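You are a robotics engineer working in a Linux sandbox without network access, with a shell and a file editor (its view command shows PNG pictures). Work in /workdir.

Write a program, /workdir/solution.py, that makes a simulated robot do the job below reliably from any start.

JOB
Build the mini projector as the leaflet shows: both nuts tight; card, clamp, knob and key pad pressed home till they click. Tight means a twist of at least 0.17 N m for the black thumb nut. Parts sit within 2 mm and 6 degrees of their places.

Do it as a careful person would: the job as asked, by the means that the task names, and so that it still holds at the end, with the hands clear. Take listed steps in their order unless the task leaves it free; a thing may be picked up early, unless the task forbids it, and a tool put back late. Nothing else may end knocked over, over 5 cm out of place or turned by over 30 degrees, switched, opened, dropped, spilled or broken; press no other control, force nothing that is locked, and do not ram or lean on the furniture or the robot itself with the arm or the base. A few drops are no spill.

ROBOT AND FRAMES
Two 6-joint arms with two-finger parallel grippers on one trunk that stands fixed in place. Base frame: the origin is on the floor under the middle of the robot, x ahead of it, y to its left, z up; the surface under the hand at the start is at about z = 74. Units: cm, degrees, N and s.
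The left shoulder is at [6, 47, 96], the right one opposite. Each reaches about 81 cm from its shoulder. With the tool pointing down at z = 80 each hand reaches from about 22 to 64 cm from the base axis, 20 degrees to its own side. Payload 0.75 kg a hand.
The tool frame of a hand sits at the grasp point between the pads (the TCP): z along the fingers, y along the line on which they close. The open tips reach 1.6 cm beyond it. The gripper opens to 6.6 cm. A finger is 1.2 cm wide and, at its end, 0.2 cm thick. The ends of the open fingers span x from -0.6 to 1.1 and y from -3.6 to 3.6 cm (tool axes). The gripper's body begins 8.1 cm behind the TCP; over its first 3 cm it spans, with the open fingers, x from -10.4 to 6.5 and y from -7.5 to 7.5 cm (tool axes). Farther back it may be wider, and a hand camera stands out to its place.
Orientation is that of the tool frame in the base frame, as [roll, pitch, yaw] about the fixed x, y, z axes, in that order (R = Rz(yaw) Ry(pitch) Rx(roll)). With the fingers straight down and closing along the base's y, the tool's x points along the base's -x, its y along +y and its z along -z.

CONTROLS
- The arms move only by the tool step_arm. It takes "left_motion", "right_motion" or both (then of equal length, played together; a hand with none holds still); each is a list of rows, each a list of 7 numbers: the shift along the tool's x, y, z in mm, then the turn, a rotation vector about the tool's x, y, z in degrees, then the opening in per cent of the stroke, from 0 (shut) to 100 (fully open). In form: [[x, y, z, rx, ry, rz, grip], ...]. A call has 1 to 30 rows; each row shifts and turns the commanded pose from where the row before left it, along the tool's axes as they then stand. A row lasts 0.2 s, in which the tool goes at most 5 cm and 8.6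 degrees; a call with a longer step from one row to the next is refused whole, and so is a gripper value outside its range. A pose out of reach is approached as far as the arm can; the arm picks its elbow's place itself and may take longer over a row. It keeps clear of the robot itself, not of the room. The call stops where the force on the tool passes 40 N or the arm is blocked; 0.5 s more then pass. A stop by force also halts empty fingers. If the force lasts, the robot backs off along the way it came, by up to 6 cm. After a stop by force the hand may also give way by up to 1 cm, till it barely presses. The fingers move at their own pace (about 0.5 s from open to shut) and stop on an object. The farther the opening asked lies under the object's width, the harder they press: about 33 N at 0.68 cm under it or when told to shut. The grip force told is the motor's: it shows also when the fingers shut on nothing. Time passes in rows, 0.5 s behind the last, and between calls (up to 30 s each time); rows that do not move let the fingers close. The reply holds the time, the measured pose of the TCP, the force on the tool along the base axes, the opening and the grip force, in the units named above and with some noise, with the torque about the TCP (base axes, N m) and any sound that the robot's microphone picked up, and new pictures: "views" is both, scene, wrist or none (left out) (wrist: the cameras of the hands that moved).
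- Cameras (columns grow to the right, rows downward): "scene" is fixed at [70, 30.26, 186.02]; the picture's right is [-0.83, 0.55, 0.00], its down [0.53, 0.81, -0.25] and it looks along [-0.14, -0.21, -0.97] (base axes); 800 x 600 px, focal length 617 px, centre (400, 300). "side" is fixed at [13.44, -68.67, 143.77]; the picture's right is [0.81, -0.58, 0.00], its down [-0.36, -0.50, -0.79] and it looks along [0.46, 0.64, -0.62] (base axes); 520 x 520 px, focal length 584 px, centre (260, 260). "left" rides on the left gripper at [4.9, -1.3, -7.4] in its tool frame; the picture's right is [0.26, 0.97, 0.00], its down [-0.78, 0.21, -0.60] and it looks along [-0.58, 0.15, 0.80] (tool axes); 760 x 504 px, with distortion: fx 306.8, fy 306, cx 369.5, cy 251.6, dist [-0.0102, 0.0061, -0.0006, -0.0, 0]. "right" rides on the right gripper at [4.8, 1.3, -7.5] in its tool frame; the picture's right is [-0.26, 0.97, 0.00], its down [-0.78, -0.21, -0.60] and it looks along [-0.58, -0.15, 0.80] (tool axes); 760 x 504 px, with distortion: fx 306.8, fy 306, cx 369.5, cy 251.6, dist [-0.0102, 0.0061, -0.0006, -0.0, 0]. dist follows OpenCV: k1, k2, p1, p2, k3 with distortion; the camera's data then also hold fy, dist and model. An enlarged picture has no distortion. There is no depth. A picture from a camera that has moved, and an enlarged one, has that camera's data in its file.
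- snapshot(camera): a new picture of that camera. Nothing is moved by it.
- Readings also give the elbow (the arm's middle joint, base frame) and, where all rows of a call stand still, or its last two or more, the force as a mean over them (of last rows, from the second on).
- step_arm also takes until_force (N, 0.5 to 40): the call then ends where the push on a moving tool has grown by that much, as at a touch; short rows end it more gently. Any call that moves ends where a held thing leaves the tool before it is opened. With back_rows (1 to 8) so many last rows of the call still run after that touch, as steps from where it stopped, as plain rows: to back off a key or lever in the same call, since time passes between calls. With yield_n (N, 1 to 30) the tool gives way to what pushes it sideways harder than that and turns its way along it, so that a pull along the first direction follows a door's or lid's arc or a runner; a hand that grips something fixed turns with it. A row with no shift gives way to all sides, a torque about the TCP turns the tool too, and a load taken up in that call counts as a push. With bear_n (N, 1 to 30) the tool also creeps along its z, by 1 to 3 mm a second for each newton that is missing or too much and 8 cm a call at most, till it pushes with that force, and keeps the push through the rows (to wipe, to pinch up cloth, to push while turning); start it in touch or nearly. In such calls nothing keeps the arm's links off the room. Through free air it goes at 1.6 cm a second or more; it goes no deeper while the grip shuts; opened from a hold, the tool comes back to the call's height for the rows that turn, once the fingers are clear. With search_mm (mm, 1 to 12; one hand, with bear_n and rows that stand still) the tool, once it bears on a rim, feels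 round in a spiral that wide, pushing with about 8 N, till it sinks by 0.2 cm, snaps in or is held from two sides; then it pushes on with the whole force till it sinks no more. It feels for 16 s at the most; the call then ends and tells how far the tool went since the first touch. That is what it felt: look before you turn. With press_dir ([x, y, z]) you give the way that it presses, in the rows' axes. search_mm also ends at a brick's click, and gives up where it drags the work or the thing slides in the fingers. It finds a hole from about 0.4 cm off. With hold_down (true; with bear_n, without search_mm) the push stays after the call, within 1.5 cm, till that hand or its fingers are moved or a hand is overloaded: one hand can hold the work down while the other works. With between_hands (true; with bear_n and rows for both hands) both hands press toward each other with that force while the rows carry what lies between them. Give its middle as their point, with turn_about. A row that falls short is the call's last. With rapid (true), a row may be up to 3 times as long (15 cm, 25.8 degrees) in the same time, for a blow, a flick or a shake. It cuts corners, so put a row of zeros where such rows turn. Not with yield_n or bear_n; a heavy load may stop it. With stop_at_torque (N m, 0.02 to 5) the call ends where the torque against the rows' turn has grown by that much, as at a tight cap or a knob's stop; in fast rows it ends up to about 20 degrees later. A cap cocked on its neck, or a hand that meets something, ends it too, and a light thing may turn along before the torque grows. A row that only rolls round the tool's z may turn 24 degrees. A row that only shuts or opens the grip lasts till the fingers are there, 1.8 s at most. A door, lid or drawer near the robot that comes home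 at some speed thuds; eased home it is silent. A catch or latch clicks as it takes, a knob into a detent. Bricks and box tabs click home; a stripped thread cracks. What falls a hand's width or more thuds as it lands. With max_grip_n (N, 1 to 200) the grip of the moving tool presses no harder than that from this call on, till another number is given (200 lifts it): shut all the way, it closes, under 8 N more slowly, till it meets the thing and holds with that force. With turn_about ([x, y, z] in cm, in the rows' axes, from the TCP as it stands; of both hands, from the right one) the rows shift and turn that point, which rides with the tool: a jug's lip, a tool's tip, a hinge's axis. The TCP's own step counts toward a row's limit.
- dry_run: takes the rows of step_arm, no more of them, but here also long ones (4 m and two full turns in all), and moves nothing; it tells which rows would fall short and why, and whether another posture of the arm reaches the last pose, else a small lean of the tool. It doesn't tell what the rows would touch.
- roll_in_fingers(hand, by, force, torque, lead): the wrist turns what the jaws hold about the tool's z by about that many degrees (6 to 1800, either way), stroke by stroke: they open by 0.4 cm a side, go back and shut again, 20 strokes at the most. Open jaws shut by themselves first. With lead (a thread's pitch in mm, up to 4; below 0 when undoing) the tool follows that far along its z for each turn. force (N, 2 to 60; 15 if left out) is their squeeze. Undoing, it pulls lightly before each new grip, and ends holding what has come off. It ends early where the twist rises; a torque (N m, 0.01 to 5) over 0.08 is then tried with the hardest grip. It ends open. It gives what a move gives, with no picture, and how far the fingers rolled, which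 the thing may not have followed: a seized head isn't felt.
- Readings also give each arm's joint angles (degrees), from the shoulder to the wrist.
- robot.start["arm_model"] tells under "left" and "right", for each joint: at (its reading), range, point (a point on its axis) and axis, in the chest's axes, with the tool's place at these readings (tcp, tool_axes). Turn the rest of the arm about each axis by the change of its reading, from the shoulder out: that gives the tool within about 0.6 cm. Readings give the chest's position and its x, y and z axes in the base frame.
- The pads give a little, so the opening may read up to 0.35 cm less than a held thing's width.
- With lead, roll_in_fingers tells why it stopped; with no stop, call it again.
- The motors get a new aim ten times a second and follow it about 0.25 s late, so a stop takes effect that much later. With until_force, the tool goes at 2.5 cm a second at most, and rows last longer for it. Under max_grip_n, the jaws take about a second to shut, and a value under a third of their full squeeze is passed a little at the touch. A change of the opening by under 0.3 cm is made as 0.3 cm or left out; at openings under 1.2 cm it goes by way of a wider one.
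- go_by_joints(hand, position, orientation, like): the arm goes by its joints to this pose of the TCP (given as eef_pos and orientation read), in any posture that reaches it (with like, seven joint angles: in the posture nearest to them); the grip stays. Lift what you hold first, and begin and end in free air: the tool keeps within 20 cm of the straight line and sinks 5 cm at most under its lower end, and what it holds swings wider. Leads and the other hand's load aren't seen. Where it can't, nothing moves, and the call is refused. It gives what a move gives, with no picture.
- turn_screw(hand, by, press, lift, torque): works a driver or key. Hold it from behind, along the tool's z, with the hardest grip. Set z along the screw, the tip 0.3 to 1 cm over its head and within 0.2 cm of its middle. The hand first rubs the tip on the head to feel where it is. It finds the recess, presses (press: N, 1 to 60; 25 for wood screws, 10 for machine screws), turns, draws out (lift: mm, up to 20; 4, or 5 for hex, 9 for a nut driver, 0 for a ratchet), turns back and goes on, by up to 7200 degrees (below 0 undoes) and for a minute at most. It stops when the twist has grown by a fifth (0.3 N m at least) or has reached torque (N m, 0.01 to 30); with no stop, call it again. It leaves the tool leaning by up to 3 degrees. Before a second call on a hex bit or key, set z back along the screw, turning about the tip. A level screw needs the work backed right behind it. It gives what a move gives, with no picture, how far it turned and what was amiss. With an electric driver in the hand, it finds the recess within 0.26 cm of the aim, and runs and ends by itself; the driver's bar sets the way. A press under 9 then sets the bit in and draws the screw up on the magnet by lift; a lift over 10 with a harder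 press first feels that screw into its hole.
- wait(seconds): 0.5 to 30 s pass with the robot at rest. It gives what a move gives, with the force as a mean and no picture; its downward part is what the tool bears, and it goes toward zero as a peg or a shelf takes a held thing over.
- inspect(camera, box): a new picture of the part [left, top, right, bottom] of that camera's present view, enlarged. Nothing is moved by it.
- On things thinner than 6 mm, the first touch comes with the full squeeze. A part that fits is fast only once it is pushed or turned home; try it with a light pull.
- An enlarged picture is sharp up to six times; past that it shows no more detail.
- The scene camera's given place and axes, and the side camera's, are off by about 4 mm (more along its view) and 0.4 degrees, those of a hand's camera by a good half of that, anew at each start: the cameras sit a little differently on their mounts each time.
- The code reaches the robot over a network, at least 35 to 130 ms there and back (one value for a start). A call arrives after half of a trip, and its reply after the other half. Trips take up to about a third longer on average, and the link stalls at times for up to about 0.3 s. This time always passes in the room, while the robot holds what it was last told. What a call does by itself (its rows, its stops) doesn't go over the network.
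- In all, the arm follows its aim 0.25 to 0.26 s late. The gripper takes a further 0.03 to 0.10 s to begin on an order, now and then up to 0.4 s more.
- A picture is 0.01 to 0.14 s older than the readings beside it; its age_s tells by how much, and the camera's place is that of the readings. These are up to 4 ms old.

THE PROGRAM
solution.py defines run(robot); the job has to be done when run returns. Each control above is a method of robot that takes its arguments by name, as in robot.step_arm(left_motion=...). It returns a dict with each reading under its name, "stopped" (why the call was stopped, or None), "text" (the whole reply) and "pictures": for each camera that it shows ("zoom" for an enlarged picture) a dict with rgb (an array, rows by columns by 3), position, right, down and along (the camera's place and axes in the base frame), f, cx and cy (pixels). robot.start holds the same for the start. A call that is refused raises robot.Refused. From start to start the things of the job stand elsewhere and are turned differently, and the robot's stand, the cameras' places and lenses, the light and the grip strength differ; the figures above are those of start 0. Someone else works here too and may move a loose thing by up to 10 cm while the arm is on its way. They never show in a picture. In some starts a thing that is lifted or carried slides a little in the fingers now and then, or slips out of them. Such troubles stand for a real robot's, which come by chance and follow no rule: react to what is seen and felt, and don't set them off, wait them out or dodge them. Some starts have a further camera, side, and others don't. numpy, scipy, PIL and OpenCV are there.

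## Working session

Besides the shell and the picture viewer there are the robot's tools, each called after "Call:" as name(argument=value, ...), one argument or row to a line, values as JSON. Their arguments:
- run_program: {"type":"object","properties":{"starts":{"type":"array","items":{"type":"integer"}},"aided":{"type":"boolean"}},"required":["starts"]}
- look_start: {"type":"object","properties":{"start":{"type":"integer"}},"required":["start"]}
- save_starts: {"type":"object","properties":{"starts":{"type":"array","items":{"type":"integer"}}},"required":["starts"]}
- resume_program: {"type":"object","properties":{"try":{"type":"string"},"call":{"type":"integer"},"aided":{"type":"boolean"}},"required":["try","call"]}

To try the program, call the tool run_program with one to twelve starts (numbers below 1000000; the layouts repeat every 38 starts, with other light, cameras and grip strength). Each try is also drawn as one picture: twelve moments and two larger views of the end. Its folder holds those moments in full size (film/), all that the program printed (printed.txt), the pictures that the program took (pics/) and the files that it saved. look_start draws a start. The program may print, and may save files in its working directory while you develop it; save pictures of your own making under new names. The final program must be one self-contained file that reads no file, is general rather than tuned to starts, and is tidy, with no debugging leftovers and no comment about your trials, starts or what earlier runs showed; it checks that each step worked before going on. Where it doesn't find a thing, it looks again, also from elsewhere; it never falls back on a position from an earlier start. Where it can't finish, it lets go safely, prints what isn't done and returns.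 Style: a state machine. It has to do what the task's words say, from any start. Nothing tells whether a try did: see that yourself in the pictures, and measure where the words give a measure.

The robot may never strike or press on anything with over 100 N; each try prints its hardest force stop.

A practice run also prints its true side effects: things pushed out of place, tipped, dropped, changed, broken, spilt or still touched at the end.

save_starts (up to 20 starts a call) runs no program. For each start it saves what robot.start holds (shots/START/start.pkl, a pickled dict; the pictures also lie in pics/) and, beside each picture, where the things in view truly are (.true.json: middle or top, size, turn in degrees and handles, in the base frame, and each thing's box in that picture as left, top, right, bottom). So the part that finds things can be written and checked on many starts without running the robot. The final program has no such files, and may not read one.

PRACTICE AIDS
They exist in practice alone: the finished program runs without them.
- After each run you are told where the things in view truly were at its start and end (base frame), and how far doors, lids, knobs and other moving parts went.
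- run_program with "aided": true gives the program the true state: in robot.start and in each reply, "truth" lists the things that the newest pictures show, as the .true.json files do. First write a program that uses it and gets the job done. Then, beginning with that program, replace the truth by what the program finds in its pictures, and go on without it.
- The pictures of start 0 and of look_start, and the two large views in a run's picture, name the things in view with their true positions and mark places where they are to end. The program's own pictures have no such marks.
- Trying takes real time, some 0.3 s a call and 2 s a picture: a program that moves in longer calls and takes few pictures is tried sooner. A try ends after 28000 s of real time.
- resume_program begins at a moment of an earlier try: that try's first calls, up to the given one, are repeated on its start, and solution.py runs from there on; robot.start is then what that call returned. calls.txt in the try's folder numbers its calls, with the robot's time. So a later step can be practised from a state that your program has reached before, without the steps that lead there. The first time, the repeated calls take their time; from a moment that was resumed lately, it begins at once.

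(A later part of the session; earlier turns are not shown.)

```bash
cd /workdir; cat src/55_arm.py src/60_sight.py
```

```text
# ---------------------------------------------------------------- arms

RUN_IN = 1.2


class Trouble(Exception):
    """A step did not work out; the state machine looks again and retries."""


def pose_of(reply, hand):
    T = shift(*reply[hand + "_eef_pos"])
    T[:3, :3] = Rotation.from_euler("xyz", reply[hand + "_orientation"], degrees=True).as_matrix()
    return T


def line(A, B, step=2.5):
    """Poses from A (left out) to B, slowing toward the end."""
    distance, angle = gap(A, B)
    count = math.ceil(1.5 * max(distance / step, angle / 6.0, 0.1))
    return [blend(A, B, 1 - (1 - (i + 1) / count) ** 1.5) for i in range(count)]


class Arm:
    """Moves the true tool pose, making up for the joints' offsets, sag and friction."""

    SAG = np.array([0.0, -0.115, -0.14, -0.8, -0.8, 0.0])
    FRICTION = np.array([0.25, 0.7, 0.4, 0.12, 0.15, 0.3])
    STICKY = np.array([0.2, 0.2, 0.2, 0.06, 0.06, 0.3])
    RUN_UP = np.array([0.35, 0.4, 0.35, 0.25, 0.25, 0.6])
    STIFFNESS = np.array([2.0, 4.3, 2.1, 0.43, 1.0, 0.3])
    WRIST = np.array([0, 0, 0, 1, 1, 1])
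    FLEX = spread(0.025, 0.025, 0.1, 0.06)

    def __init__(self, robot, belief, hand):
        self.robot, self.hand = robot, hand
        self.joints = Joints(belief, hand)
        self.tool = Frame(belief, self.joints, np.eye(4), self.FLEX)
        self.aim, self.grip, self.heard = None, FULL_OPENING, ""
        self.way, self.bias, self.slant, self.height, self.up = np.ones(6), np.zeros(3), np.zeros(6), 0.0, UP
        self.calibrated = self.parked = False
        self.adrift = True
        self.take(robot.start)
        self.mount = inv(pose_of(robot.start, hand)) @ camera_pose(robot.start["pictures"][hand])
        self.camera = Frame(belief, self.tool, self.mount, spread(0.2, 0.25, 0.15, 0.15))

    @property
    def pose(self):
        return self.tool.pose

    @property
    def roll(self):
        return MIRROR[self.hand] * self.joints.read[5]

    def hand_items(self):
        return [(jaws(round(self.opening, 1)), self.pose), (PALM, self.pose)]

    def link_items(self):
        frames = link_frames(self.hand, self.joints.read)
        return [(UPPER_LINK, frames[1]), (FORE_LINK, frames[2])]

    def take(self, reply):
        self.reply, self.opening = reply, reply[self.hand + "_opening"]
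        self.force = np.array(reply.get(self.hand + "_mean force", reply[self.hand + "_contact_force"]))
        self.twist = -pose_of(reply, self.hand)[:3, 2] @ reply[self.hand + "_wrist_torque"]
        self.heard += reply["text"]
        read = inverse(self.hand, pose_of(reply, self.hand))
        told = np.delete(reply[self.hand + "_joint angles"], 2)
        self.follow(read if np.abs(read - told).max() < 3 else told)
        if reply["stopped"]:
            sag = self.SAG * gravity_torques(self.hand, self.joints.read)
            self.aim = forward(self.hand, self.joints.read + sag - np.clip(sag, -self.FRICTION, self.FRICTION))
            self.bias, self.adrift = np.zeros(3), True
        return reply

    def follow(self, read):
        before = self.joints.pose
        self.joints.take(read)
        distance, angle = gap(before, self.joints.pose)
        keep = math.exp(-distance / 25 - angle / 60)
        self.tool.fade(keep, self.FLEX)
        self.tool.local = from_twist(keep * to_twist(self.tool.local))

    def angles(self, pose):
        """The joint readings at which the tool truly has this pose."""
        q = inverse(self.hand, pose @ inv(self.tool.local))
        if np.isnan(q).any():
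            raise Trouble("a pose is out of reach")
        return q - self.joints.offsets - Joints.BENDING * gravity_torques(self.hand, q)

    def aim_for(self, q):
        """The pose to command so that the joints, turning the way they do, come to rest at these readings."""
        return shift(*self.bias) @ forward(self.hand, q + self.SAG * gravity_torques(self.hand, q) + self.FRICTION * self.way)

    def row(self, step):
        self.aim = self.aim @ from_twist(step)
        return [*step[:3] * 10, *step[3:] / DEG, min(100.0, 100 * self.grip / FULL_OPENING)]

    def rows_to(self, aims):
        rows = []
        for target in aims:
            distance, angle = gap(self.aim, target)
            for left in range(math.ceil(max(distance / 4.8, angle / 8.3, 0.5)), 0, -1):
                rows.append(self.row(to_twist(inv(self.aim) @ target) / left))
        return rows

    def roll_rows(self, degrees, pace):
        count = math.ceil(abs(degrees) / pace)
        return [self.row(np.r_[0, 0, 0, 0, 0, degrees / count * DEG]) for _ in range(count)]

    def play(self, rows, **options):
        """Runs rows; returns why they were stopped, if they were."""
        self.parked = False
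        for first in range(0, len(rows), 30):
            motion = {self.hand + "_motion": np.array(rows[first:first + 30]).tolist()}
            if self.take(self.robot.step_arm(**motion, **options))["stopped"]:
                break
        return self.reply["stopped"]

    def send(self, aims, **options):
        if self.play(self.rows_to(aims), **options):
            raise Trouble("the %s arm %s" % (self.hand, self.reply["stopped"]))

    def jump(self, pose):
        """Goes by the joints through free air. That makes the commanded pose known again, as it is not after a stop."""
        q, self.bias = self.angles(pose), np.zeros(3)
        aim = self.aim_for(q)
        angles = Rotation.from_matrix(aim[:3, :3]).as_euler("xyz", degrees=True)
        reply = self.robot.go_by_joints(hand=self.hand, position=aim[:3, 3].tolist(), orientation=angles.tolist(),
                                        like=np.insert(q, 2, 0).tolist())
        self.aim, self.adrift = aim, False
        self.take(reply)

    def aims_along(self, path):
        """Commands for a path of joint readings. A joint that would have to turn back only a little stays."""
        expected, aims = self.joints.read, []
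        for q in path:
            moves = ((q - expected) * self.way > 0) | (np.abs(q - expected) > self.STICKY)
            self.way = np.where(moves, np.sign(q - expected), self.way)
            expected = np.where(moves, q, expected)
            aims.append(self.aim_for(expected))
        return aims

    def glide(self, poses, **options):
        """Follows true tool poses."""
        self.send(self.aims_along([self.angles(pose) for pose in poses]), **options)

    def leaning(self, pose, force):
        """The command that keeps the tool at a pose while it bears straight down with this force."""
        q = self.angles(pose)
        torques = -force * jacobian(self.hand, q)[2] / 100
        self.way = np.where(np.abs(torques) > 0.3 * self.STIFFNESS * self.FRICTION, np.sign(torques), self.way)
        return self.aim_for(q + torques / self.STIFFNESS)

    def slanted(self, gate, height):
        return self.angles(raised(gate, height, self.up)) - np.clip(height / RUN_IN, 0, 1.4) * self.slant

    def line_up(self, gate, path, scale=1.0, up=UP):
        """Follows a path to above a gate pose and starts down toward it. Each joint gets a run-up, so that it
        keeps turning one way from here on and its friction stays the same."""
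        self.up, natural = up, self.angles(gate) - self.angles(raised(gate, RUN_IN, up))
        way = np.where(np.abs(natural) > 0.06, np.sign(natural), self.way)
        self.slant, self.height = scale * way * np.maximum(self.RUN_UP - np.abs(natural), 0), 1.5 * RUN_IN
        aims = self.aims_along([self.angles(pose) - 1.4 * self.slant for pose in path + [raised(gate, self.height, up)]])
        self.way = way
        self.creep(gate, RUN_IN, 0.8, aims)

    def creep(self, gate, height, gain=0.0, lead=(), **options):
        """Sinks to this height over the gate, and learns with this gain how far the tool falls short of its aim."""
        heights = np.linspace(self.height, height, 1 + max(2, math.ceil(abs(self.height - height) / 0.35)))[1:]
        self.height = height
        self.send([*lead] + [self.aim_for(self.slanted(gate, h)) for h in heights], **options)
        error = forward(self.hand, self.slanted(gate, height))[:3, 3] - forward(self.hand, self.joints.read)[:3, 3]
        note("servo", self, error)
        if np.linalg.norm(error) < (1.2 if lead else 0.7):
            self.bias = np.clip(self.bias + gain * error, -0.9, 0.9)

    def settle(self, pose):
        """Makes up for most of what the tool misses a pose by, but for no more than a few millimetres."""
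        error = self.angles(pose) - self.joints.read
        error *= min(0.8, 0.4 / max(1e-6, np.linalg.norm(self.miss(pose))))
        way = np.where(np.abs(error) > self.STICKY, np.sign(error), self.way)
        change = np.where(error * way > 0, error, 0) + self.FRICTION * (way - self.way)
        self.way = way
        self.send([forward(self.hand, inverse(self.hand, self.aim) + change)] * 2)
        note("servo", self, self.miss(pose))

    def rock(self, pose, force, size):
        """Bears down at a pose while the wrist circles the tips by up to size (cm) and twists them to and fro."""
        q = inverse(self.hand, self.leaning(pose, force)) - self.FRICTION * self.way * self.WRIST
        self.way, aims = self.way * (1 - self.WRIST), []
        for k, share in enumerate(np.r_[np.linspace(0.25, 1, 7), np.ones(6), 0.7, 0.4, 0]):
            swing = np.array([0, 0, 0, math.cos(k), math.sin(k), math.sin(1.4 * k)])
            reach = self.FRICTION + size / DEG / np.array([1, 1, 1, HAND_LENGTH * max(0.5, math.sin(q[4] * DEG)), HAND_LENGTH, 5.5])
            aims.append(forward(self.hand, q + share * swing * reach))
        self.send(aims)

    def miss(self, pose, point=(0, 0, TIP)):
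        """How far a point that rides on the tool is from where this tool pose would put it."""
        return apply(pose, point) - apply(self.pose, point)

    def set_grip(self, opening, **options):
        self.grip = min(max(opening, 0.0), FULL_OPENING)
        self.send([self.aim] * 2, **options)


# ---------------------------------------------------------------- what is where

ON_TABLE = spread(3.0, 0.02, 0.1, 20)
TUMBLED = spread(3.0, 0.3, 5, 20)
IN_HOLDER = spread(0.05, 0.02, 0.8, 0.8)
SNUG, NARROW, WIDE = ((0.05, 0.5),), ((0.05, 0.5), (0.5, 6)), ((0.15, 1.5), (0.9, 12))


def model_error(ray, radius):
    """The covariance that blur and small faults of a model leave in a pose, for a thing of this size at this ray."""
    blur = 0.008 + 0.0006 * np.linalg.norm(ray)
    cov = np.diag(np.square([blur] * 3 + [0.08 * DEG + blur / radius] * 3))
    cov[:3, :3] += np.outer(ray, ray) * (blur / radius) ** 2
    cov[3:, 3:] += (np.eye(3) - np.outer(unit(ray), unit(ray))) * (1.5 * blur / radius) ** 2
    return cov


class Thing(Frame):
    def __init__(self, belief, name):
        super().__init__(belief, None, np.eye(4), np.zeros((6, 6)))
        self.become(name)
        self.found = self.seated = self.sought = False
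        self.grip, self.moves, self.shunned, self.sheen = None, 0, [], 0.0

    def become(self, name):
        self.name, self.kind, self.shape = name, KINDS[name], KINDS[name].shape

    @property
    def host(self):
        return self.parent if isinstance(self.parent, Thing) else None

    @property
    def held(self):
        return self.parent is not None and not self.host

    @property
    def known(self):
        return self.found and (not self.host or self.host.known)

    @property
    def centre(self):
        return apply(self.pose, self.shape.centre)


class World:
    """The things on the table, and the looks that find them and keep the arms' calibration."""

    def __init__(self, robot):
        self.robot, self.belief = robot, Belief()
        self.arms = {hand: Arm(robot, self.belief, hand) for hand in HANDS}
        self.cameras = {hand: arm.camera for hand, arm in self.arms.items()}
        self.cameras["scene"] = Frame(self.belief, None, camera_pose(robot.start["pictures"]["scene"]), spread(0.4, 0.8, 0.4, 0.4))
        self.things = [Thing(self.belief, name) for name in list(KINDS) + list(PAIRS) if name != "projector"]
        self.table, self.reserved = np.zeros((0, 2), np.float32), []
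        for holder in self.things:
            for name, site in holder.kind.sites:
                thing = next(t for t in self.missing() if t.name == name)
                thing.attach(holder, site, IN_HOLDER)
                thing.found = True

    def named(self, name):
        return next(thing for thing in self.things if thing.name == name)

    def missing(self):
        return [thing for thing in self.things if not thing.found]

    def riders(self, frame):
        return [thing for thing in self.things if thing.found and thing.rides_on(frame)]

    def load(self, thing):
        """What rides on a thing, as (shape, pose in the thing's frame)."""
        return [(rider.shape, inv(thing.pose) @ rider.pose) for rider in self.riders(thing)]

    def forget(self, thing):
        thing.attach(None, thing.pose, TUMBLED)
        thing.found, thing.seated, thing.sought = False, False, True

    def close_up(self, chassis):
        """Once the cover is on, the chassis and all that it holds count as one thing."""
        self.things = [thing for thing in self.things if not thing.rides_on(chassis)]
        chassis.become("projector")

    def obstacles(self, *without):
        left_out = [thing for frame in without for thing in [frame] + self.riders(frame)]
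        return [(PLATFORM, np.eye(4))] + [(t.shape, t.pose) for t in self.things if t.known and t not in left_out]

    def occluders(self, view, *without):
        items = self.obstacles(*without)
        for arm in self.arms.values():
            items += arm.hand_items() + ([] if arm.camera is view.camera else arm.link_items())
        return items

    def room(self, points, *without):
        """How far places on the table (... x 2) are from every thing and from the table's edge."""
        points = np.concatenate([points, np.zeros(points.shape[:-1] + (1,))], -1)
        sides = ConvexHull(self.table).equations
        room = -(points[..., :2] @ sides[:, :2].T + sides[:, 2]).max(-1) - 1
        for shape, pose in self.obstacles(*without) + self.reserved:
            points[..., 2] = apply(pose, shape.centre)[2]
            outside = np.abs(apply(inv(pose), points) - shape.centre) - (shape.high - shape.centre)
            room = np.minimum(room, np.linalg.norm(np.maximum(outside, 0), axis=-1))
        return room

    def view(self, eye, centre=None, radius=0.0):
        """A new picture from a camera, enlarged round a place if one is given."""
        picture, camera = self.robot.start["pictures"][eye], self.cameras[eye]
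        size = np.array(picture["rgb"].shape[1::-1])
        low, span = np.zeros(2), size
        if centre is not None:
            whole = View(picture, camera)
            span = size * np.clip(2 * max(radius, 5.6) * whole.scale_at(centre) / size[1], 1 / 6, 1)
            low = np.clip(whole.project(centre) - span / 2, 0, size - span)
        corners = [int(round(v)) for v in (*low, *(low + span))]
        reply = self.robot.inspect(camera=eye, box=corners)
        for arm in self.arms.values():
            arm.heard += reply["text"]
        return View(reply["pictures"]["zoom"], camera)

    # -- measuring known things

    def lever(self, camera, frame, shape):
        """How the error terms move a shape, about its centre, as the camera sees it."""
        return adjoint(shift(*-apply(frame.pose, shape.centre))) @ (frame.sway() - camera.sway())

    def doubt(self, camera, frame, shape):
        H = self.lever(camera, frame, shape)
        return H @ self.belief.cov @ H.T

    def absorb(self, camera, frame, shape, found):
        """Feeds what a fit adds to its prior into the filter. A thing that has clearly moved is loosened first."""
        posterior = np.linalg.inv(found.cov)
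        noise = np.linalg.inv(posterior - 0.999 * np.linalg.inv(found.prior))
        seen = offset(shape, frame.pose, found.start) + noise @ posterior @ offset(shape, found.start, found.pose)
        noise = noise + model_error(apply(frame.pose, shape.centre) - camera.pose[:3, 3], shape.radius)
        if isinstance(frame, Thing) and seen @ np.linalg.solve(self.doubt(camera, frame, shape) + noise, seen) > 30:
            frame.loosen(spread(0.5, 0.5, 5, 5) if frame.parent else spread(0.5, 0.01, 0.05, 5))
        self.belief.update(self.lever(camera, frame, shape), seen, noise)

    def measure(self, view, thing, slacks, least=0.27, lead=1.18):
        """Fits a known thing in a view, allowing in turn for each slack (cm, degrees). A slacker fit is believed
        only if it is better by this lead. True if the thing was seen."""
        others, riders, tried = self.occluders(view, thing), self.load(thing), []
        for move, spin in slacks:
            free = spread(move, move, spin, spin) if thing.parent else spread(move, 0.05, 0.3, spin)
            if thing.held:
                pivot = adjoint(shift(*-thing.centre) @ thing.parent.pose @ shift(*PINCH))
                free = pivot @ np.diag(np.square([move, move / 3, move, spin * DEG / 3, spin * DEG, spin * DEG / 3])) @ pivot.T
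            prior = 1.5 * self.doubt(view.camera, thing, thing.shape) + free
            tried.append(fit(view, thing.shape, thing.pose, prior, others, riders))
            if tried[-1].merit > least + 0.15:
                break
        found = max(tried, key=lambda f: f.merit / lead ** min(tried.index(f), 1.3))
        note("measure", thing, view, found)
        if found.merit > least:
            self.absorb(view.camera, thing, thing.shape, found)
        return found.merit > least

    def turned_round(self, view, thing):
        """Whether a lopsided thing on the table fits the view better the other way round."""
        others, prior = self.occluders(view, thing), spread(0.25, 0.05, 0.5, 3)
        flipped = shift(*thing.centre) @ turn(2, 180) @ shift(*-thing.centre) @ thing.pose
        as_is, other = (fit(view, thing.shape, pose, prior, others) for pose in (thing.pose, flipped))
        if other.merit > as_is.merit + 0.03:
            self.enter(thing, view.camera, other)
        return other.merit > as_is.merit + 0.03

    def sits(self, view, thing, seat):
        """How well a view shows a thing in its seat, and the best fit that is free to leave the seat."""
        others, riders = self.occluders(view, thing), self.load(thing)
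        doubt = 1.5 * self.doubt(view.camera, thing.host, thing.host.shape)
        lever = adjoint(shift(*thing.host.centre - apply(seat, thing.shape.centre)))
        snug, loose = (fit(view, thing.shape, seat, lever @ doubt @ lever.T + free, others, riders)
                       for free in (spread(0.04, 0.03, 0.8, 0.8), spread(0.3, 0.5, 8, 8)))
        note("verify", thing, view, snug, loose, offset(thing.shape, seat, loose.pose))
        return snug.merit, loose

    def audit(self):
        """Checks with the scene camera that no cloth shows where a thing should be. Returns the things that have moved."""
        view, moved = self.view("scene"), []
        cloth = np.linalg.norm(view.departure[..., 1:], axis=2) < 0.12
        hidden = silhouette(view, [item for arm in self.arms.values() for item in arm.hand_items() + arm.link_items()], 3)
        for thing in self.things:
            if thing.found and not thing.parent and thing.name != "leaflet":
                body = cv2.erode(silhouette(view, [(thing.shape, thing.pose)]).astype(np.uint8), np.ones((5, 5), np.uint8)) > 0
                shown = cloth[body & ~hidden]
                if len(shown) > 0.5 * body.sum() and shown.sum() > 8 + (thing.sheen + 0.06) * len(shown):
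                    note("audit", thing, shown.sum(), len(shown))
                    before = thing.pose
                    if not self.measure(self.view("scene", thing.centre, thing.shape.radius + 2), thing, WIDE):
                        self.forget(thing)
                    if thing.found and gap(before, thing.pose)[0] < 0.8:
                        thing.sheen = min(shown.mean(), 0.6)
                    else:
                        moved.append(thing)
        return moved

    def measure_fingers(self, view, arm):
        """The fingers in the hand's own picture show how its camera is mounted."""
        shape = jaws(round(arm.opening, 2))
        prior = 1.5 * self.doubt(view.camera, arm.tool, shape) + spread(0.02, 0.02, 0.1, 0.1)
        found = fit(view, shape, arm.pose, prior)
        note("fingers", arm, view, found)
        if found.merit > 0.4:
            self.absorb(view.camera, arm.tool, shape, found)

    # -- finding missing things

    def free_pixels(self, view):
        """Where the view shows the table with nothing known before it."""
        slab = Shape([Solid([(x, y, z) for x, y in self.table for z in (TABLE, TABLE + 0.1)], CLOTH, True)], 20)
        grid = pixel_grid((0, 0), view.size // 4 + 1) * 4
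        places = view.on_plane(grid.reshape(-1, 2), TABLE)
        sides = slab.planes[np.abs(slab.planes[:, 2]) < 0.5]
        on_table = ((places @ sides[:, :3].T + sides[:, 3]).max(1) < -1).reshape(grid.shape[:2])
        on_table = np.kron(on_table, np.ones((4, 4), bool))[:view.size[1], :view.size[0]]
        margin = int(0.35 * view.scale_at(view.on_plane(view.size / 2, TABLE)) + 0.5)
        return on_table & ~silhouette(view, self.occluders(view), margin)

    def blobs(self, view, least):
        """Unexplained patches of at least this area (square cm), as (pixel, radius in cm)."""
        marked = (np.linalg.norm(view.departure[..., 1:], axis=2) > 0.19) & self.free_pixels(view)
        marked = cv2.morphologyEx(marked.astype(np.uint8), cv2.MORPH_OPEN, np.ones((3, 3), np.uint8))
        _, _, stats, middles = cv2.connectedComponentsWithStats(marked)
        found = []
        for (_, _, width, height, area), uv in zip(stats[1:], middles[1:]):
            scale = view.scale_at(view.on_plane(uv, TABLE))
            if area > least * scale ** 2:
                found.append((uv, math.hypot(width, height) / 2 / scale))
        return found

    def guesses(self, view, direction, radius, names, tumbled):
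        """What the blob in this direction may be, as (merit, name, fit, contents)."""
        def ground(z):
            return view.on_plane(view.project(direction), z)

        large = KINDS[names[0]].large
        small = view.shrunk(min(1.0, (2.0 if large else 5.5) / view.scale_at(ground(TABLE))))
        matcher, drawn = Matcher(small, self.free_pixels(small)), []
        reach = int((0.4 * radius + 0.7) * small.scale_at(ground(TABLE)))
        for name in names:
            kind, contents = KINDS[name], self.load(self.named(name))
            for rest, load in itertools.product(kind.rests if tumbled else kind.rests[:kind.usual],
                                                [contents, []] if name == "cradle" and contents else [contents]):
                span = 360 // sum(np.allclose((rest @ twin)[2, :3], rest[2, :3]) for twin in kind.twins)
                for yaw in range(-20, 21, 5) if name == "leaflet" else range(0, span, 15):
                    pose = turn(2, yaw) @ rest
                    centre = apply(pose, kind.shape.centre)
                    pose = shift(*ground(centre[2]) - centre) @ pose
                    drawn.append((*matcher.slide([(kind.shape, np.eye(4))] + load, pose, reach), name, load))
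        drawn.sort(key=lambda entry: -entry[0])
        chosen, others = [], self.occluders(view)
        for gain, pose, name, load in drawn:
            alike = [T for _, T, n, _ in chosen if n == name]
            fresh = all(gap(T, pose @ twin)[1] > 35 for T in alike for twin in KINDS[name].twins)
            if gain > 0.6 * drawn[0][0] > 0 and len(chosen) < 6 and len(alike) < 3 and fresh:
                chosen.append((gain / drawn[0][0], pose, name, load))
        results = []
        for share, pose, name, load in chosen:
            shape = KINDS[name].shape
            pose = matcher.slide([(shape, np.eye(4))] + load, pose, reach // 2)[1]
            centre = apply(pose, shape.centre)
            H = adjoint(shift(*-centre)) @ view.camera.sway()
            errors, ray = np.sqrt(np.diag(H @ self.belief.cov @ H.T)), np.r_[centre - view.pose[:3, 3], 0, 0, 0]
            prior = spread(*[0.5 if large else 0.2] * 2, (4 if tumbled else 0.5) + errors[3:5].max() / DEG, 6)
            found = fit(view, shape, pose, prior + np.outer(ray, ray) * (errors[2] / ray[2]) ** 2, others, load, 2)
            colours = likeness(view, shape, found.pose, others + [(s, found.pose @ T) for s, T in load])
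            note("guess", name, view, found, share, colours)
            results.append((found.merit * (0.5 + 0.5 * share) * (0.6 + 0.4 * colours), name, found, load))
        return results

    def lay(self, thing, pose):
        """Notes that a thing lies on the table, in the rest nearest to this pose."""
        twin, k = min(itertools.product(thing.kind.twins, range(len(thing.kind.rests))),
                      key=lambda pair: np.linalg.norm(thing.kind.rests[pair[1]][2, :3] - (pose @ pair[0])[2, :3]))
        level = turn(2, heading(pose @ twin @ inv(thing.kind.rests[k]))) @ thing.kind.rests[k] @ inv(twin)
        level = shift(*(apply(pose, thing.shape.centre) - apply(level, thing.shape.centre))[:2]) @ level
        thing.attach(None, level, ON_TABLE if k < thing.kind.usual and thing.name != "leaflet" else TUMBLED)
        thing.found, thing.sheen = True, 0.0

    def enter(self, thing, camera, found):
        self.lay(thing, found.pose)
        self.absorb(camera, thing, thing.shape, found)

    def discover(self, eye, tumbled=False):
        """Looks for the missing things among what a camera shows on the table."""
        view = self.view(eye)
        if eye == "scene" and not len(self.table):
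            self.table = cv2.convexHull(table_outline(view).astype(np.float32))[:, 0]
        for least, wanted in ((150, lambda t: t.name == "leaflet"), (40, lambda t: t.kind.large),
                              (1.2, lambda t: not t.kind.large), (1.2, lambda t: not t.kind.large)):
            names = list(dict.fromkeys(t.name for t in self.missing() if wanted(t)))
            guesses = []
            for uv, radius in self.blobs(view, least) if names else []:
                place = view.on_plane(uv, TABLE + 1.5)
                if least > 100:
                    guesses += self.guesses(view, place, radius, names, False)
                elif radius < 9 or least > 10:
                    guesses += self.guesses(self.view(eye, place, radius + 4), place, radius, names, tumbled)
            for merit, name, found, contents in sorted(guesses, key=lambda guess: -guess[0]):
                thing = next((t for t in self.missing() if t.name == name), None)
                if thing and merit > 0.2 and found.pose[0, 3] > LEDGE_FRONT - 3 and clearance(thing.shape, found.pose, self.obstacles()[1:]) > -0.3:
                    note("enter", name, view, found, merit)
                    self.enter(thing, view.camera, found)
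                    for absent in [] if contents else self.riders(thing):
                        self.forget(absent)
```

```bash
cd /workdir; cat src/70_plan.py
```

```text
# ---------------------------------------------------------------- choosing grips, hands and places

TRAVEL_HEIGHT = TABLE + 9.0
LEANS = (0, 12, 25, 37, 45, 52, 65, 78)
HAND_CORNERS = np.array([(x, s * y, z) for s in (1, -1) for x, y, z in (
    (-0.143, 0, TIP), (0.855, 0, TIP), (-2.8, 3.3, -5), (2.9, 3.3, -4.6), (-2.2, 7.6, -7.6), (3, 7.6, -7.6), (7, 3.5, -6.6), (-10.4, 4, -8.1))])
GRIP = np.dtype([("pose", float, (4, 4)), ("axis", float, 3), ("width", float), ("span", float), ("cost", float)])
REGRASP = 2.0

Leg = collections.namedtuple("Leg", "hand grip spare goal final")


@functools.lru_cache(maxsize=None)
def grips_of(name, askew=False):
    """Tool poses in a kind's own frame. Askew grips meet its faces at an angle and only serve to fetch it."""
    kind, grips = KINDS[name], []
    closing, half = (turn(2, 90), np.eye(4), turn(0, 90)), (kind.shape.high - kind.shape.low) / 2
    point = PINCH * (0, 1, 1) if name == "nut" else PINCH
    spins = kind.twins[:len(kind.twins) // 2] if len(kind.twins) > 2 else [np.eye(4)]
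    slants = list(itertools.product((0, 2), (-45, -30, -15, 15, 30, 45))) if askew else [(0, 0)]
    for (axis, middle, width, cost), spin, (about, slant) in itertools.product(kind.pinches, spins, slants):
        face = np.abs(closing[axis][:3, 2 - about]) @ half
        span = width / math.cos(slant * DEG) + 1.2 * abs(math.tan(slant * DEG))
        if span < FULL_OPENING - 0.6 and width / 2 * abs(math.tan(slant * DEG)) < face:
            base = spin @ shift(*middle) @ closing[axis]
            grips += [(base @ turn(about, slant) @ turn(1, quarter + lean) @ flip @ shift(*-point), base[:3, 1], width, span,
                       cost + abs(slant) / 15) for quarter, lean, flip in itertools.product(range(0, 360, 90), LEANS, HALF_TURN)]
    return np.array(grips, GRIP).view(np.recarray)


def lift_for(shape, poses):
    """How far a thing has to be lifted to pass over all others."""
    return np.maximum(5.0, TRAVEL_HEIGHT - (poses[..., 2, :3] @ shape.vertices.T).min(-1) - poses[..., 2, 3])


def grip_costs(shape, poses, grips):
    """What it costs each hand to hold a thing at these poses with each grip, and to lift it from there."""
    upward = np.einsum("nk,gkj->ngj", poses[:, 2, :3], grips.pose[:, :3, 1:3])
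    n, g = np.nonzero((np.abs(upward[..., 0]) < 0.7) & (upward[..., 1] < -0.48))
    low = poses[n] @ grips.pose[g]
    x, z = (low[:, k, :3] @ HAND_CORNERS.T + low[:, k, 3:] for k in (0, 2))
    floor = np.where(x < LEDGE_FRONT + 0.4, LEDGE_TOP + 0.4, TABLE + np.where(HAND_CORNERS[:, 1] == 0, 0.1, 0.6))
    clear = (z - (HAND_CORNERS[:, 1] == 0) * np.abs(low[:, 2, 1:2]) * (grips.span[g, None] / 2 + 0.45) > floor).all(1)
    n, g, low = n[clear], g[clear], low[clear]
    high = low.copy()
    high[:, 2, 3] += lift_for(shape, poses)[n]
    costs = np.full((2, len(poses), len(grips)), np.inf, np.float32)
    for h, hand in enumerate(HANDS):
        costs[h, n, g] = np.maximum(strain(hand, low), strain(hand, high)) + grips.cost[g] + 3 * np.abs(low[:, 2, 1])
    return costs


def seat_costs(step, poses, grips):
    """Grip costs at a seat: a nut is held straight, and what is pressed home nearly so."""
    upright = -poses[:, 2, :3] @ grips.pose[:, :3, 2].T
    penalty = {"screw": np.where(upright > 0.995, 0, np.inf), "click": 6 * (1 - upright)}.get(step.finish, 2 * (1 - upright))
    return grip_costs(KINDS[step.name].shape, poses, grips) + penalty.astype(np.float32)


def squared(local, grip, share=1.0):
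    """A thing's pose in the tool frame once the fingers have centred it and turned it by this share toward their faces."""
    middle, axis = apply(local @ grip.pose, PINCH), local[:3, :3] @ grip.axis
    swing = np.cross(axis, (0, np.sign(axis[1]), 0))
    swing = unit(swing) * math.asin(min(1.0, np.linalg.norm(swing))) * share
    return shift(*middle * (1, 0, 1)) @ from_twist(np.r_[0, 0, 0, swing]) @ shift(*-middle) @ local


class Planner:
    """Finds how to bring a thing to its goal, setting it down to take it anew where one grip will not do."""

    def __init__(self, world):
        self.world = world

    def grips(self, thing):
        """The grips to choose from; the last is the present one, if the thing is held."""
        if not thing.held:
            return grips_of(thing.name)
        pose = inv(squared(thing.local, thing.grip))
        present = np.array([(pose, pose[:3, 1], thing.grip.width, thing.grip.width, 0.0)], GRIP)
        return np.concatenate([grips_of(thing.name), present]).view(np.recarray)

    def start_costs(self, thing, grips):
        """What it costs each hand to take a thing where it is; a grip that has failed costs more."""
        if thing.held:
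            costs = np.full((2, 1, len(grips)), np.inf, np.float32)
            costs[HANDS.index(thing.parent.parent.hand), 0, -1] = 0
            return costs
        costs = grip_costs(thing.shape, thing.pose[None], grips)
        for hand, pose in thing.shunned:
            costs[HANDS.index(hand)] += np.abs(grips.pose - pose)[:, :3, :3].max((1, 2)) < 0.25
        return costs

    def stations(self, thing, rests, without=(), pitch=4.0, yaws=12):
        """Free poses on the table, and the room round each."""
        spots = np.array([shift(x, y) for x in np.arange(24, 60, pitch) for y in np.arange(-36, 46, pitch)])
        spots = spots[self.world.room(spots[:, :2, 3], thing, *without) > (6 if thing.kind.large else 3)]
        turns = np.array([turn(2, 360 * k / yaws) @ rest for rest in rests for k in range(yaws)])
        poses = (spots[:, None] @ turns).reshape(-1, 4, 4)
        counts = (9, 6, 1) if thing.kind.large else (2, 2, 2)
        grid = np.array(list(itertools.product(*map(np.linspace, thing.shape.low, thing.shape.high, counts))))
        room = self.world.room(np.einsum("nij,kj->nki", poses[:, :2, :3], grid) + poses[:, None, :2, 3], thing, *without).min(1)
        return poses[room > 1.3], room[room > 1.3]

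    def tightness(self, thing, pose, grip, spare, obstacles):
        """The least gap between the hand and anything else on its way down to this grip."""
        shape, tool = jaws(round(grip.span + 0.1, 2), spare), pose @ grip.pose
        near = [(s, T) for s, T in obstacles if np.linalg.norm(apply(T, s.centre) - tool[:3, 3]) < s.radius + 22]
        least = 0.6
        if grip.span > grip.width and thing.kind.large:
            least = clearance(thing.shape, raised(tool @ squared(inv(grip.pose), grip), 0.5), near, least)
        for height in (0, 0.8, 1.6, 3, 5, 8):
            above = raised(tool, height, way_out(tool))
            if least < 0 or clearance(shape, above, [(thing.shape, pose)], 0.1) < -0.02:
                return -1.0
            least = min(clearance(shape, above, near, least), clearance(PALM, above, near, least + 0.4) - 0.4)
        return least

    def check(self, thing, pose, grip, taking, obstacles):
        """The cost of the tight room for a grip at a pose, and how much wider than the thing the fingers may open."""
        options = []
        for spare, cost in ((min(1.6, FULL_OPENING - grip.span), 0), (0.7, 0.5)) if taking else ((0.4, 0),):
            least = self.tightness(thing, pose, grip, round(spare, 1), obstacles)
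            options.append((np.inf if least < 0.02 else cost + 2 * max(0, 1 - least / (0.5 if taking else 0.25)), spare))
            if options[-1][0] < 0.5:
                break
        return min(options)

    def search(self, thing, grips, goals, goal_costs, stations=np.zeros((0, 4, 4)), tolls=()):
        """The cheapest chain of at most three carries; grips are tested for room only once they are chosen."""
        nodes, ends, checked = np.concatenate([thing.pose[None], goals, stations]), 1 + len(goals), {}
        costs = np.concatenate([self.start_costs(thing, grips), goal_costs, grip_costs(thing.shape, stations, grips)], 1)
        usable = np.isfinite(costs).any((0, 1))
        costs, grips, tolls = costs[..., usable], grips[usable], np.r_[np.full(ends, np.inf), tolls].astype(np.float32)
        centres, roles = nodes[:, :3, :3] @ thing.shape.centre + nodes[:, :3, 3], np.digitize(np.arange(len(nodes)), (1, ends))
        obstacles = self.world.obstacles(thing)

        def test(n, g):
            result = (0, 0) if thing.held and n == 0 else self.check(thing, nodes[n], grips[g], not 0 < n < ends, obstacles)
            twins = np.flatnonzero((np.abs(centres - centres[n]).max(1) < 0.01) & (roles == roles[n]))
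            apart = np.abs(nodes[twins, None] @ grips.pose - nodes[n] @ grips.pose[g]).max((2, 3))
            for k, j in zip(*np.nonzero((apart < 0.01) & (grips.span == grips.span[g]))):
                if (twins[k], j) not in checked:
                    checked[twins[k], j] = result
                    costs[:, twins[k], j] += result[0]
            tolls[twins] += min(result[0], 1) / 4

        for _ in range(250 if len(grips) else 0):
            value = np.r_[np.inf, np.zeros(len(goals)), np.full(len(stations), np.inf)].astype(np.float32)
            onward, route, node = [costs + value[:, None]], [], 0
            for _ in range(2 if len(stations) else 0):
                value = np.minimum(value, (costs + onward[-1].min(1)[:, None]).min((0, 2)) + tolls)
                onward.append(costs + value[:, None])
            while onward and not 0 < node < ends:
                table = onward.pop()
                rest = table.min(1)
                while True:
                    totals = costs[:, node] + rest
                    h, g = np.unravel_index(totals.argmin(), totals.shape)
                    if node or (0, g) in checked or np.isinf(totals[h, g]):
                        break
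                    test(0, g)
                route.append((h, g, node, table[h, :, g].argmin(), totals[h, g]))
                node = route[-1][3]
            if np.isinf(route[0][4]):
                break
            fresh = {(n, g) for _, g, a, b, _ in route for n in (a, b)} - set(checked)
            if not fresh:
                return route[0][4], [Leg(HANDS[h], grips[g], checked[a, g][1], nodes[b], b < ends) for h, g, a, b, _ in route]
            for n, g in fresh:
                test(n, g)
        return np.inf, []

    def fetch(self, thing, goals, worth, final):
        """One carry with an askew grip to the best of these poses on the table."""
        grips = grips_of(thing.name, True)
        start = grip_costs(thing.shape, thing.pose[None], grips).min((0, 1))
        grips = grips[np.argsort(start)[:min(150, np.isfinite(start).sum())]]
        cost, legs = self.search(thing, grips, goals, grip_costs(thing.shape, goals, grips) + worth[:, None].astype(np.float32))
        return cost + REGRASP, [leg._replace(final=final) for leg in legs]

    def set_down(self, thing, rests, pitch):
        stations, room = self.stations(thing, rests, pitch=pitch)
        wobbly = np.where(stations[:, 2, 2] > 0.9, 0.5 * (thing.shape.high[:2].min() < 0.7), 0.2)
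        return stations, REGRASP + wobbly + np.maximum(0, 1 - room / 4)

    def lying(self, thing):
        """The rest in which a thing lies now."""
        return min(thing.kind.rests, key=lambda rest: min(np.linalg.norm(rest[2, :3] - (thing.pose @ T)[2, :3]) for T in thing.kind.twins))

    def to_seat(self, thing, step, host):
        """The cost and legs of a plan for a step, trying the more roundabout ways only if need be."""
        grips, rests, lying = self.grips(thing), thing.kind.rests, self.lying(thing)
        goals = host.pose @ step.seat @ np.array(thing.kind.twins)
        goal_costs = seat_costs(step, goals, grips)
        plans = [self.search(thing, grips, goals, goal_costs)]
        if plans[0][0] > 1.5 * REGRASP:
            plans.append(self.search(thing, grips, goals, goal_costs, *self.set_down(thing, rests[:1] + [lying] * (lying is not rests[0]), 4.0)))
        if min(cost for cost, _ in plans) > goal_costs.min() + 5 * REGRASP * (1 + thing.moves) and thing.moves < 5 and not thing.held:
            stations, tolls = self.set_down(thing, [lying], 4.0)
            costs = grip_costs(thing.shape, stations, grips)
            onward = np.minimum((costs + goal_costs.min(1)[:, None]).min((0, 2)), costs.min((0, 2)) + goal_costs.min() + 3 * REGRASP)
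            plans.append(self.fetch(thing, stations, tolls + onward, False))
        if min(cost for cost, _ in plans) > 1e3:
            plans.append(self.search(thing, grips, goals, goal_costs, *self.set_down(thing, rests, 6.0)))
        return min(plans, key=lambda plan: plan[0])

    def to_table(self, thing, goals, worth):
        """A plan that ends at the best of these poses on the table."""
        grips = self.grips(thing)
        plan = self.search(thing, grips, goals, grip_costs(thing.shape, goals, grips) + worth[:, None].astype(np.float32))
        if plan[0] > worth.min(initial=0) + 3 * REGRASP and not thing.held:
            plan = min(plan, self.fetch(thing, goals, worth, True), key=lambda plan: plan[0])
        return plan

    def aside(self, thing, away_from=(0, 0)):
        """A plan that takes a part to a free place where it is easily taken again."""
        stations, tolls = self.set_down(thing, [self.lying(thing)], 4.0)
        tolls = tolls + np.maximum(0, 14 - np.linalg.norm(stations[:, :2, 3] - away_from[:2], axis=1))
        costs = grip_costs(thing.shape, stations, grips_of(thing.name))
        return self.to_table(thing, stations, tolls + costs.min((0, 2)) + np.linalg.norm(stations[:, :2, 3] - thing.centre[:2], axis=1) / 50)

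    def bench_costs(self, poses):
        """How awkward the leaflet's steps would be with the chassis at each of these poses."""
        seats, nearest = {"chassis": np.eye(4), "projector": np.eye(4)}, poses[:, 0, 3] - np.abs(poses[:, 0, :2]) @ KINDS["chassis"].shape.high[:2]
        total = np.maximum(0, 34 - poses[:, 0, 3]) / 6 + 3 * np.maximum(0, LEDGE_FRONT + 4.5 - nearest)
        for step in LEAFLET_STEPS:
            seats[step.name] = seats[step.host] @ step.seat
            thing, grips = self.world.named(step.name), grips_of(step.name)
            fetch = np.array([np.linalg.norm(thing.centre[:2] - SHOULDER[hand][:2]) for hand in HANDS]) * thing.known
            fetch = (np.maximum(fetch - 55, 0) / 8) ** 2
            grips = grips[(grips.cost < 0.2) & (grips.pose[:, 2, 2] < -0.7)][:28]
            at_seat = seat_costs(step, poses @ seats[step.name], grips).min(2)
            total = total + np.minimum((at_seat + np.minimum(fetch - fetch.min(), REGRASP * (4 if thing.kind.large else 1))[:, None]).min(0), 30)
        return total

    def loose_parts(self):
        return [t for t in self.world.things if t.known and t.kind.pinches and not t.kind.large and not t.parent]

    def in_the_way(self, poses):
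        """For each loose small part and each chassis pose, whether the part lies on that place."""
        loose = self.loose_parts()
        hits = np.zeros((len(loose), len(poses)), bool)
        for k, thing in enumerate(loose):
            points = apply(thing.pose, thing.shape.vertices)
            points = points[ConvexHull(points[:, :2]).vertices]
            local = np.einsum("nki,nij->nkj", points - poses[:, None, :3, 3], poses[:, :3, :2])
            hits[k] = (np.abs(local) < KINDS["chassis"].shape.high[:2] + 1.3).all(2).any(1)
        return hits

    def ease(self, thing, obstacles):
        """The cost of the best way to take a thing where it lies among these obstacles."""
        grips, best = grips_of(thing.name), np.inf
        costs = grip_costs(thing.shape, thing.pose[None], grips).min((0, 1))
        for g in np.argsort(costs)[:40]:
            if costs[g] < best:
                best = min(best, costs[g] + self.check(thing, thing.pose, grips[g], True, obstacles)[0])
        return best

    def shut_in(self, thing, chassis, bench):
        """Whether a loose part would be much harder to take with the finished projector standing at the bench."""
        if np.linalg.norm(thing.centre - bench[:3, 3]) > 28:
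            return False
        others = self.world.obstacles(thing, chassis)
        return self.ease(thing, others + [(KINDS["projector"].shape, bench)]) > min(self.ease(thing, others) + 1.2, 30)

    def bench(self, chassis):
        """Where the empty chassis should stand for the hands to reach all its seats."""
        poses, room = self.stations(chassis, chassis.kind.rests, self.loose_parts(), 2.0, 24)
        grips = grips_of("chassis")
        grips = grips[grips.pose[:, 2, 2] < -0.7]
        start = np.minimum(grip_costs(chassis.shape, chassis.pose[None], grips), 9)
        worth = REGRASP * self.in_the_way(poses).sum(0) + 2 * np.maximum(0, 1 - room / 3)
        worth += (grip_costs(chassis.shape, poses, grips) + start).min((0, 2))
        rough = worth + np.linalg.norm(poses[:, :2, 3] - (36, 6), axis=1) / 2
        best = np.argsort(rough)[:600]
        worth = worth[best] + self.bench_costs(poses[best])
        now = self.bench_costs(chassis.pose[None])[0]
        note("bench", now, worth.min(initial=np.inf))
        return poses[best[worth.argmin()]] if worth.min(initial=np.inf) + REGRASP < now else chassis.pose
```

```bash
cd /workdir; sed -n 308,340p src/80_job.py; echo -------; cat src/10_geom.py
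```

```text
        thing.grip, self.fumbles = grip, 0
        return self.lift

    def lift(self):
        arm, thing = self.arm, self.thing
        overhang = LEDGE_FRONT + 1 - apply(thing.pose, thing.shape.vertices)[:, 0].min()
        first = shift(max(0.0, overhang), 0, 1.8) @ arm.pose
        arm.glide(line(arm.pose, first, 0.8) + line(first, raised(first, max(0.0, self.headroom(arm) - 1.8))))
        if self.leg.grip.span > self.leg.grip.width or thing.kind.large:
            self.check_hold(self.world.view(arm.hand, thing.centre, thing.shape.radius + 2))
        return self.carry

    def fingers_full(self):
        return self.arm.opening > max(self.thing.grip.width - 0.55, 0.12)

    def check_hold(self, view, lead=1.18):
        if not self.fingers_full():
            raise Trouble("the %s has left the fingers" % self.thing.name)
        if not self.world.measure(view, self.thing, NARROW + ((0.8, 30),), 0.2, lead):
            raise Trouble("the %s does not show in the fingers" % self.thing.name)

    # -- placing

    def goal(self):
        """The tool pose that would put the held part in its place."""
        goal = self.leg.goal
        if self.seating:
            goal = min((self.host.pose @ self.step.seat @ twin for twin in self.thing.kind.twins), key=lambda T: gap(T, goal)[1])
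        return goal @ inv(self.thing.local)

    def close_view(self):
        return self.world.view(self.arm.hand, self.thing.centre, 12 if self.thing.kind.large else 6.5)

-------
import collections
import functools
import itertools
import math

import cv2
import numpy as np
from scipy.spatial import ConvexHull
from scipy.spatial.transform import Rotation

TABLE = 74.0
HANDS = ("left", "right")
UP = np.array([0.0, 0.0, 1.0])
DEG = math.pi / 180


# ---------------------------------------------------------------- rigid poses (4 x 4, cm)

def shift(x=0.0, y=0.0, z=0.0):
    T = np.eye(4)
    T[:3, 3] = x, y, z
    return T


def turn(axis, degrees):
    """Rotation about the x (0), y (1) or z (2) axis."""
    c, s = math.cos(degrees * DEG), math.sin(degrees * DEG)
    i, j = (axis + 1) % 3, (axis + 2) % 3
    T = np.eye(4)
    T[i, i] = T[j, j] = c
    T[i, j], T[j, i] = -s, s
    return T


def inv(T):
    out = np.eye(4)
    out[:3, :3] = T[:3, :3].T
    out[:3, 3] = -T[:3, :3].T @ T[:3, 3]
    return out


def apply(T, points):
    return np.asarray(points) @ T[:3, :3].T + T[:3, 3]


def from_twist(v):
    """Pose from a shift (cm) and a rotation vector (radians)."""
    T = np.eye(4)
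    T[:3, :3] = cv2.Rodrigues(np.asarray(v[3:6], float))[0]
    T[:3, 3] = v[:3]
    return T


def to_twist(T):
    return np.r_[T[:3, 3], Rotation.from_matrix(T[:3, :3]).as_rotvec()]


def adjoint(T):
    """Carries a twist from the frame's own axes and origin to those of its parent."""
    A = np.kron(np.eye(2), T[:3, :3])
    A[:3, 3:] = np.cross(T[:3, 3], T[:3, :3].T).T
    return A


def blend(A, B, t):
    return A @ from_twist(t * to_twist(inv(A) @ B))


def gap(A, B):
    """Distance (cm) and angle (degrees) between two poses."""
    cos = (np.trace(A[:3, :3].T @ B[:3, :3]) - 1) / 2
    return float(np.linalg.norm(A[:3, 3] - B[:3, 3])), math.acos(min(1.0, max(-1.0, cos))) / DEG


def unit(v):
    v = np.asarray(v, float)
    return v / np.maximum(np.linalg.norm(v, axis=-1, keepdims=True), 1e-12)


def wrap(degrees):
    return (degrees + 180.0) % 360.0 - 180.0


def heading(T, axis=0):
    return math.atan2(T[1, axis], T[0, axis]) / DEG


def raised(T, height, way=UP):
    return shift(*height * way) @ T


def way_out(tool):
    """The steepest way up that runs along the fingers' faces."""
    return unit(UP - tool[2, 1] * tool[:3, 1])


def tool_down(x, y, z, yaw=0.0, lean=0.0):
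    """Tool pose with the fingers down; at yaw 0 the camera side faces the robot."""
    return shift(x, y, z) @ turn(2, yaw) @ turn(1, 180 - lean)


# ---------------------------------------------------------------- arm kinematics

MIRROR = {"left": -1.0, "right": 1.0}
SHOULDER = {"left": np.array([6.0, 47.0, 96.0]), "right": np.array([6.0, -47.0, 96.0])}
ELBOW_AHEAD, ELBOW_UP, FOREARM, HAND_LENGTH = 5.955, 30.0, 30.0, 19.97
UPPER_ARM = math.hypot(ELBOW_AHEAD, ELBOW_UP)
JOINT_LOW = np.array([-120.0, -98.0, 25.0, -100.0, 14.0, -168.0])
JOINT_HIGH = np.array([120.0, 69.3, 172.0, 100.0, 120.0, 168.0])
LINK_MASSES = ((1, 1.3, (2, 0, 15)), (2, 1.1, (15, 0, 0)), (4, 0.4, (2, 0, 0)), (5, 0.7, (8, 0, 1.5)))


def link_frames(hand, q):
    """Frames at the six joints (degrees) and, last, the tool frame."""
    s = MIRROR[hand]
    waist = shift(*SHOULDER[hand]) @ turn(2, s * q[0])
    upper = waist @ turn(1, q[1])
    elbow = upper @ shift(ELBOW_AHEAD, 0, ELBOW_UP) @ turn(1, q[2] - 90)
    fore = elbow @ shift(FOREARM) @ turn(0, s * q[3])
    wrist = fore @ turn(1, q[4])
    palm = wrist @ turn(0, s * q[5])
    return [waist, upper, elbow, fore, wrist, palm, palm @ shift(HAND_LENGTH) @ turn(1, 90)]


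def forward(hand, q):
    return link_frames(hand, q)[-1]


def jacobian(hand, q):
    """Tool motion (cm and radians, base axes) for a radian of each joint."""
    frames = link_frames(hand, q)
    s = MIRROR[hand]
    axes = np.array([F[:3, k] * sign for F, k, sign in zip(frames, (2, 1, 1, 0, 1, 0), (s, 1, 1, s, 1, s))])
    levers = frames[-1][:3, 3] - np.array([F[:3, 3] for F in frames[:6]])
    return np.vstack([np.cross(axes, levers).T, axes.T])


def inverse(hand, T):
    """Joint angles for tool poses (... x 4 x 4), elbow up and wrist bent down; NaN out of reach."""
    s = MIRROR[hand]
    w = T[..., :3, 3] - HAND_LENGTH * T[..., :3, 2] - SHOULDER[hand]
    level, span = np.hypot(w[..., 0], w[..., 1]), np.linalg.norm(w, axis=-1)
    span = np.where((span < UPPER_ARM + FOREARM) & (level > 4), span, np.nan)
    bearing, crank = np.arctan2(w[..., 1], w[..., 0]), math.atan2(ELBOW_AHEAD, ELBOW_UP)
    elbow = np.arccos((span ** 2 - UPPER_ARM ** 2 - FOREARM ** 2) / (2 * UPPER_ARM * FOREARM)) + crank
    lift = np.arccos((span ** 2 + UPPER_ARM ** 2 - FOREARM ** 2) / (2 * UPPER_ARM * span))
    shoulder = math.pi / 2 - np.arctan2(w[..., 2], level) - lift - crank
    cb, sb, cp, sp = np.cos(bearing), np.sin(bearing), np.sin(shoulder + elbow), -np.cos(shoulder + elbow)
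    along = np.einsum("...i,...ij->...j", np.stack([cb * cp, sb * cp, -sp], -1), T[..., :3, :3])
    x, y, z = T[..., 0, 2], T[..., 1, 2], T[..., 2, 2]
    twist = np.arctan2(cb * y - sb * x, -(cb * x + sb * y) * sp - cp * z)
    pitch, roll = np.arccos(np.clip(along[..., 2], -1, 1)), np.arctan2(along[..., 1], -along[..., 0])
    return np.stack([s * bearing, shoulder, elbow, s * twist, pitch, s * roll], -1) / DEG


def strain(hand, T):
    """How awkward tool poses are for an arm: about 0 when at ease, infinite where it cannot go."""
    q = inverse(hand, T)
    allowed = ((q > JOINT_LOW) & (q < JOINT_HIGH)).all(-1)
    stretch, twist, roll = (np.maximum(v, 0) for v in (66 - q[..., 2], abs(q[..., 3]) - 40, abs(q[..., 5]) - 130))
    lean = np.arccos(np.clip(-T[..., 2, 2], -1, 1)) / DEG
    return np.where(allowed, (stretch / 24) ** 3 + (twist / 50) ** 2 + (roll / 50) ** 2 + (lean / 35) ** 2
                    + np.maximum(q[..., 1] - 65, 0) / 2, np.inf)


def gravity_torques(hand, q):
    """Torque (N m) that the arm's own weight puts on each joint."""
    frames, axes = link_frames(hand, q), jacobian(hand, q)[3:].T
    torques = np.zeros(6)
    for link, mass, centre in LINK_MASSES:
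        levers = apply(frames[link], centre) - np.array([F[:3, 3] for F in frames[:link + 1]])
        torques[:link + 1] += (axes[:link + 1] * np.cross(levers, -0.0981 * mass * UP)).sum(1)
    return torques
```

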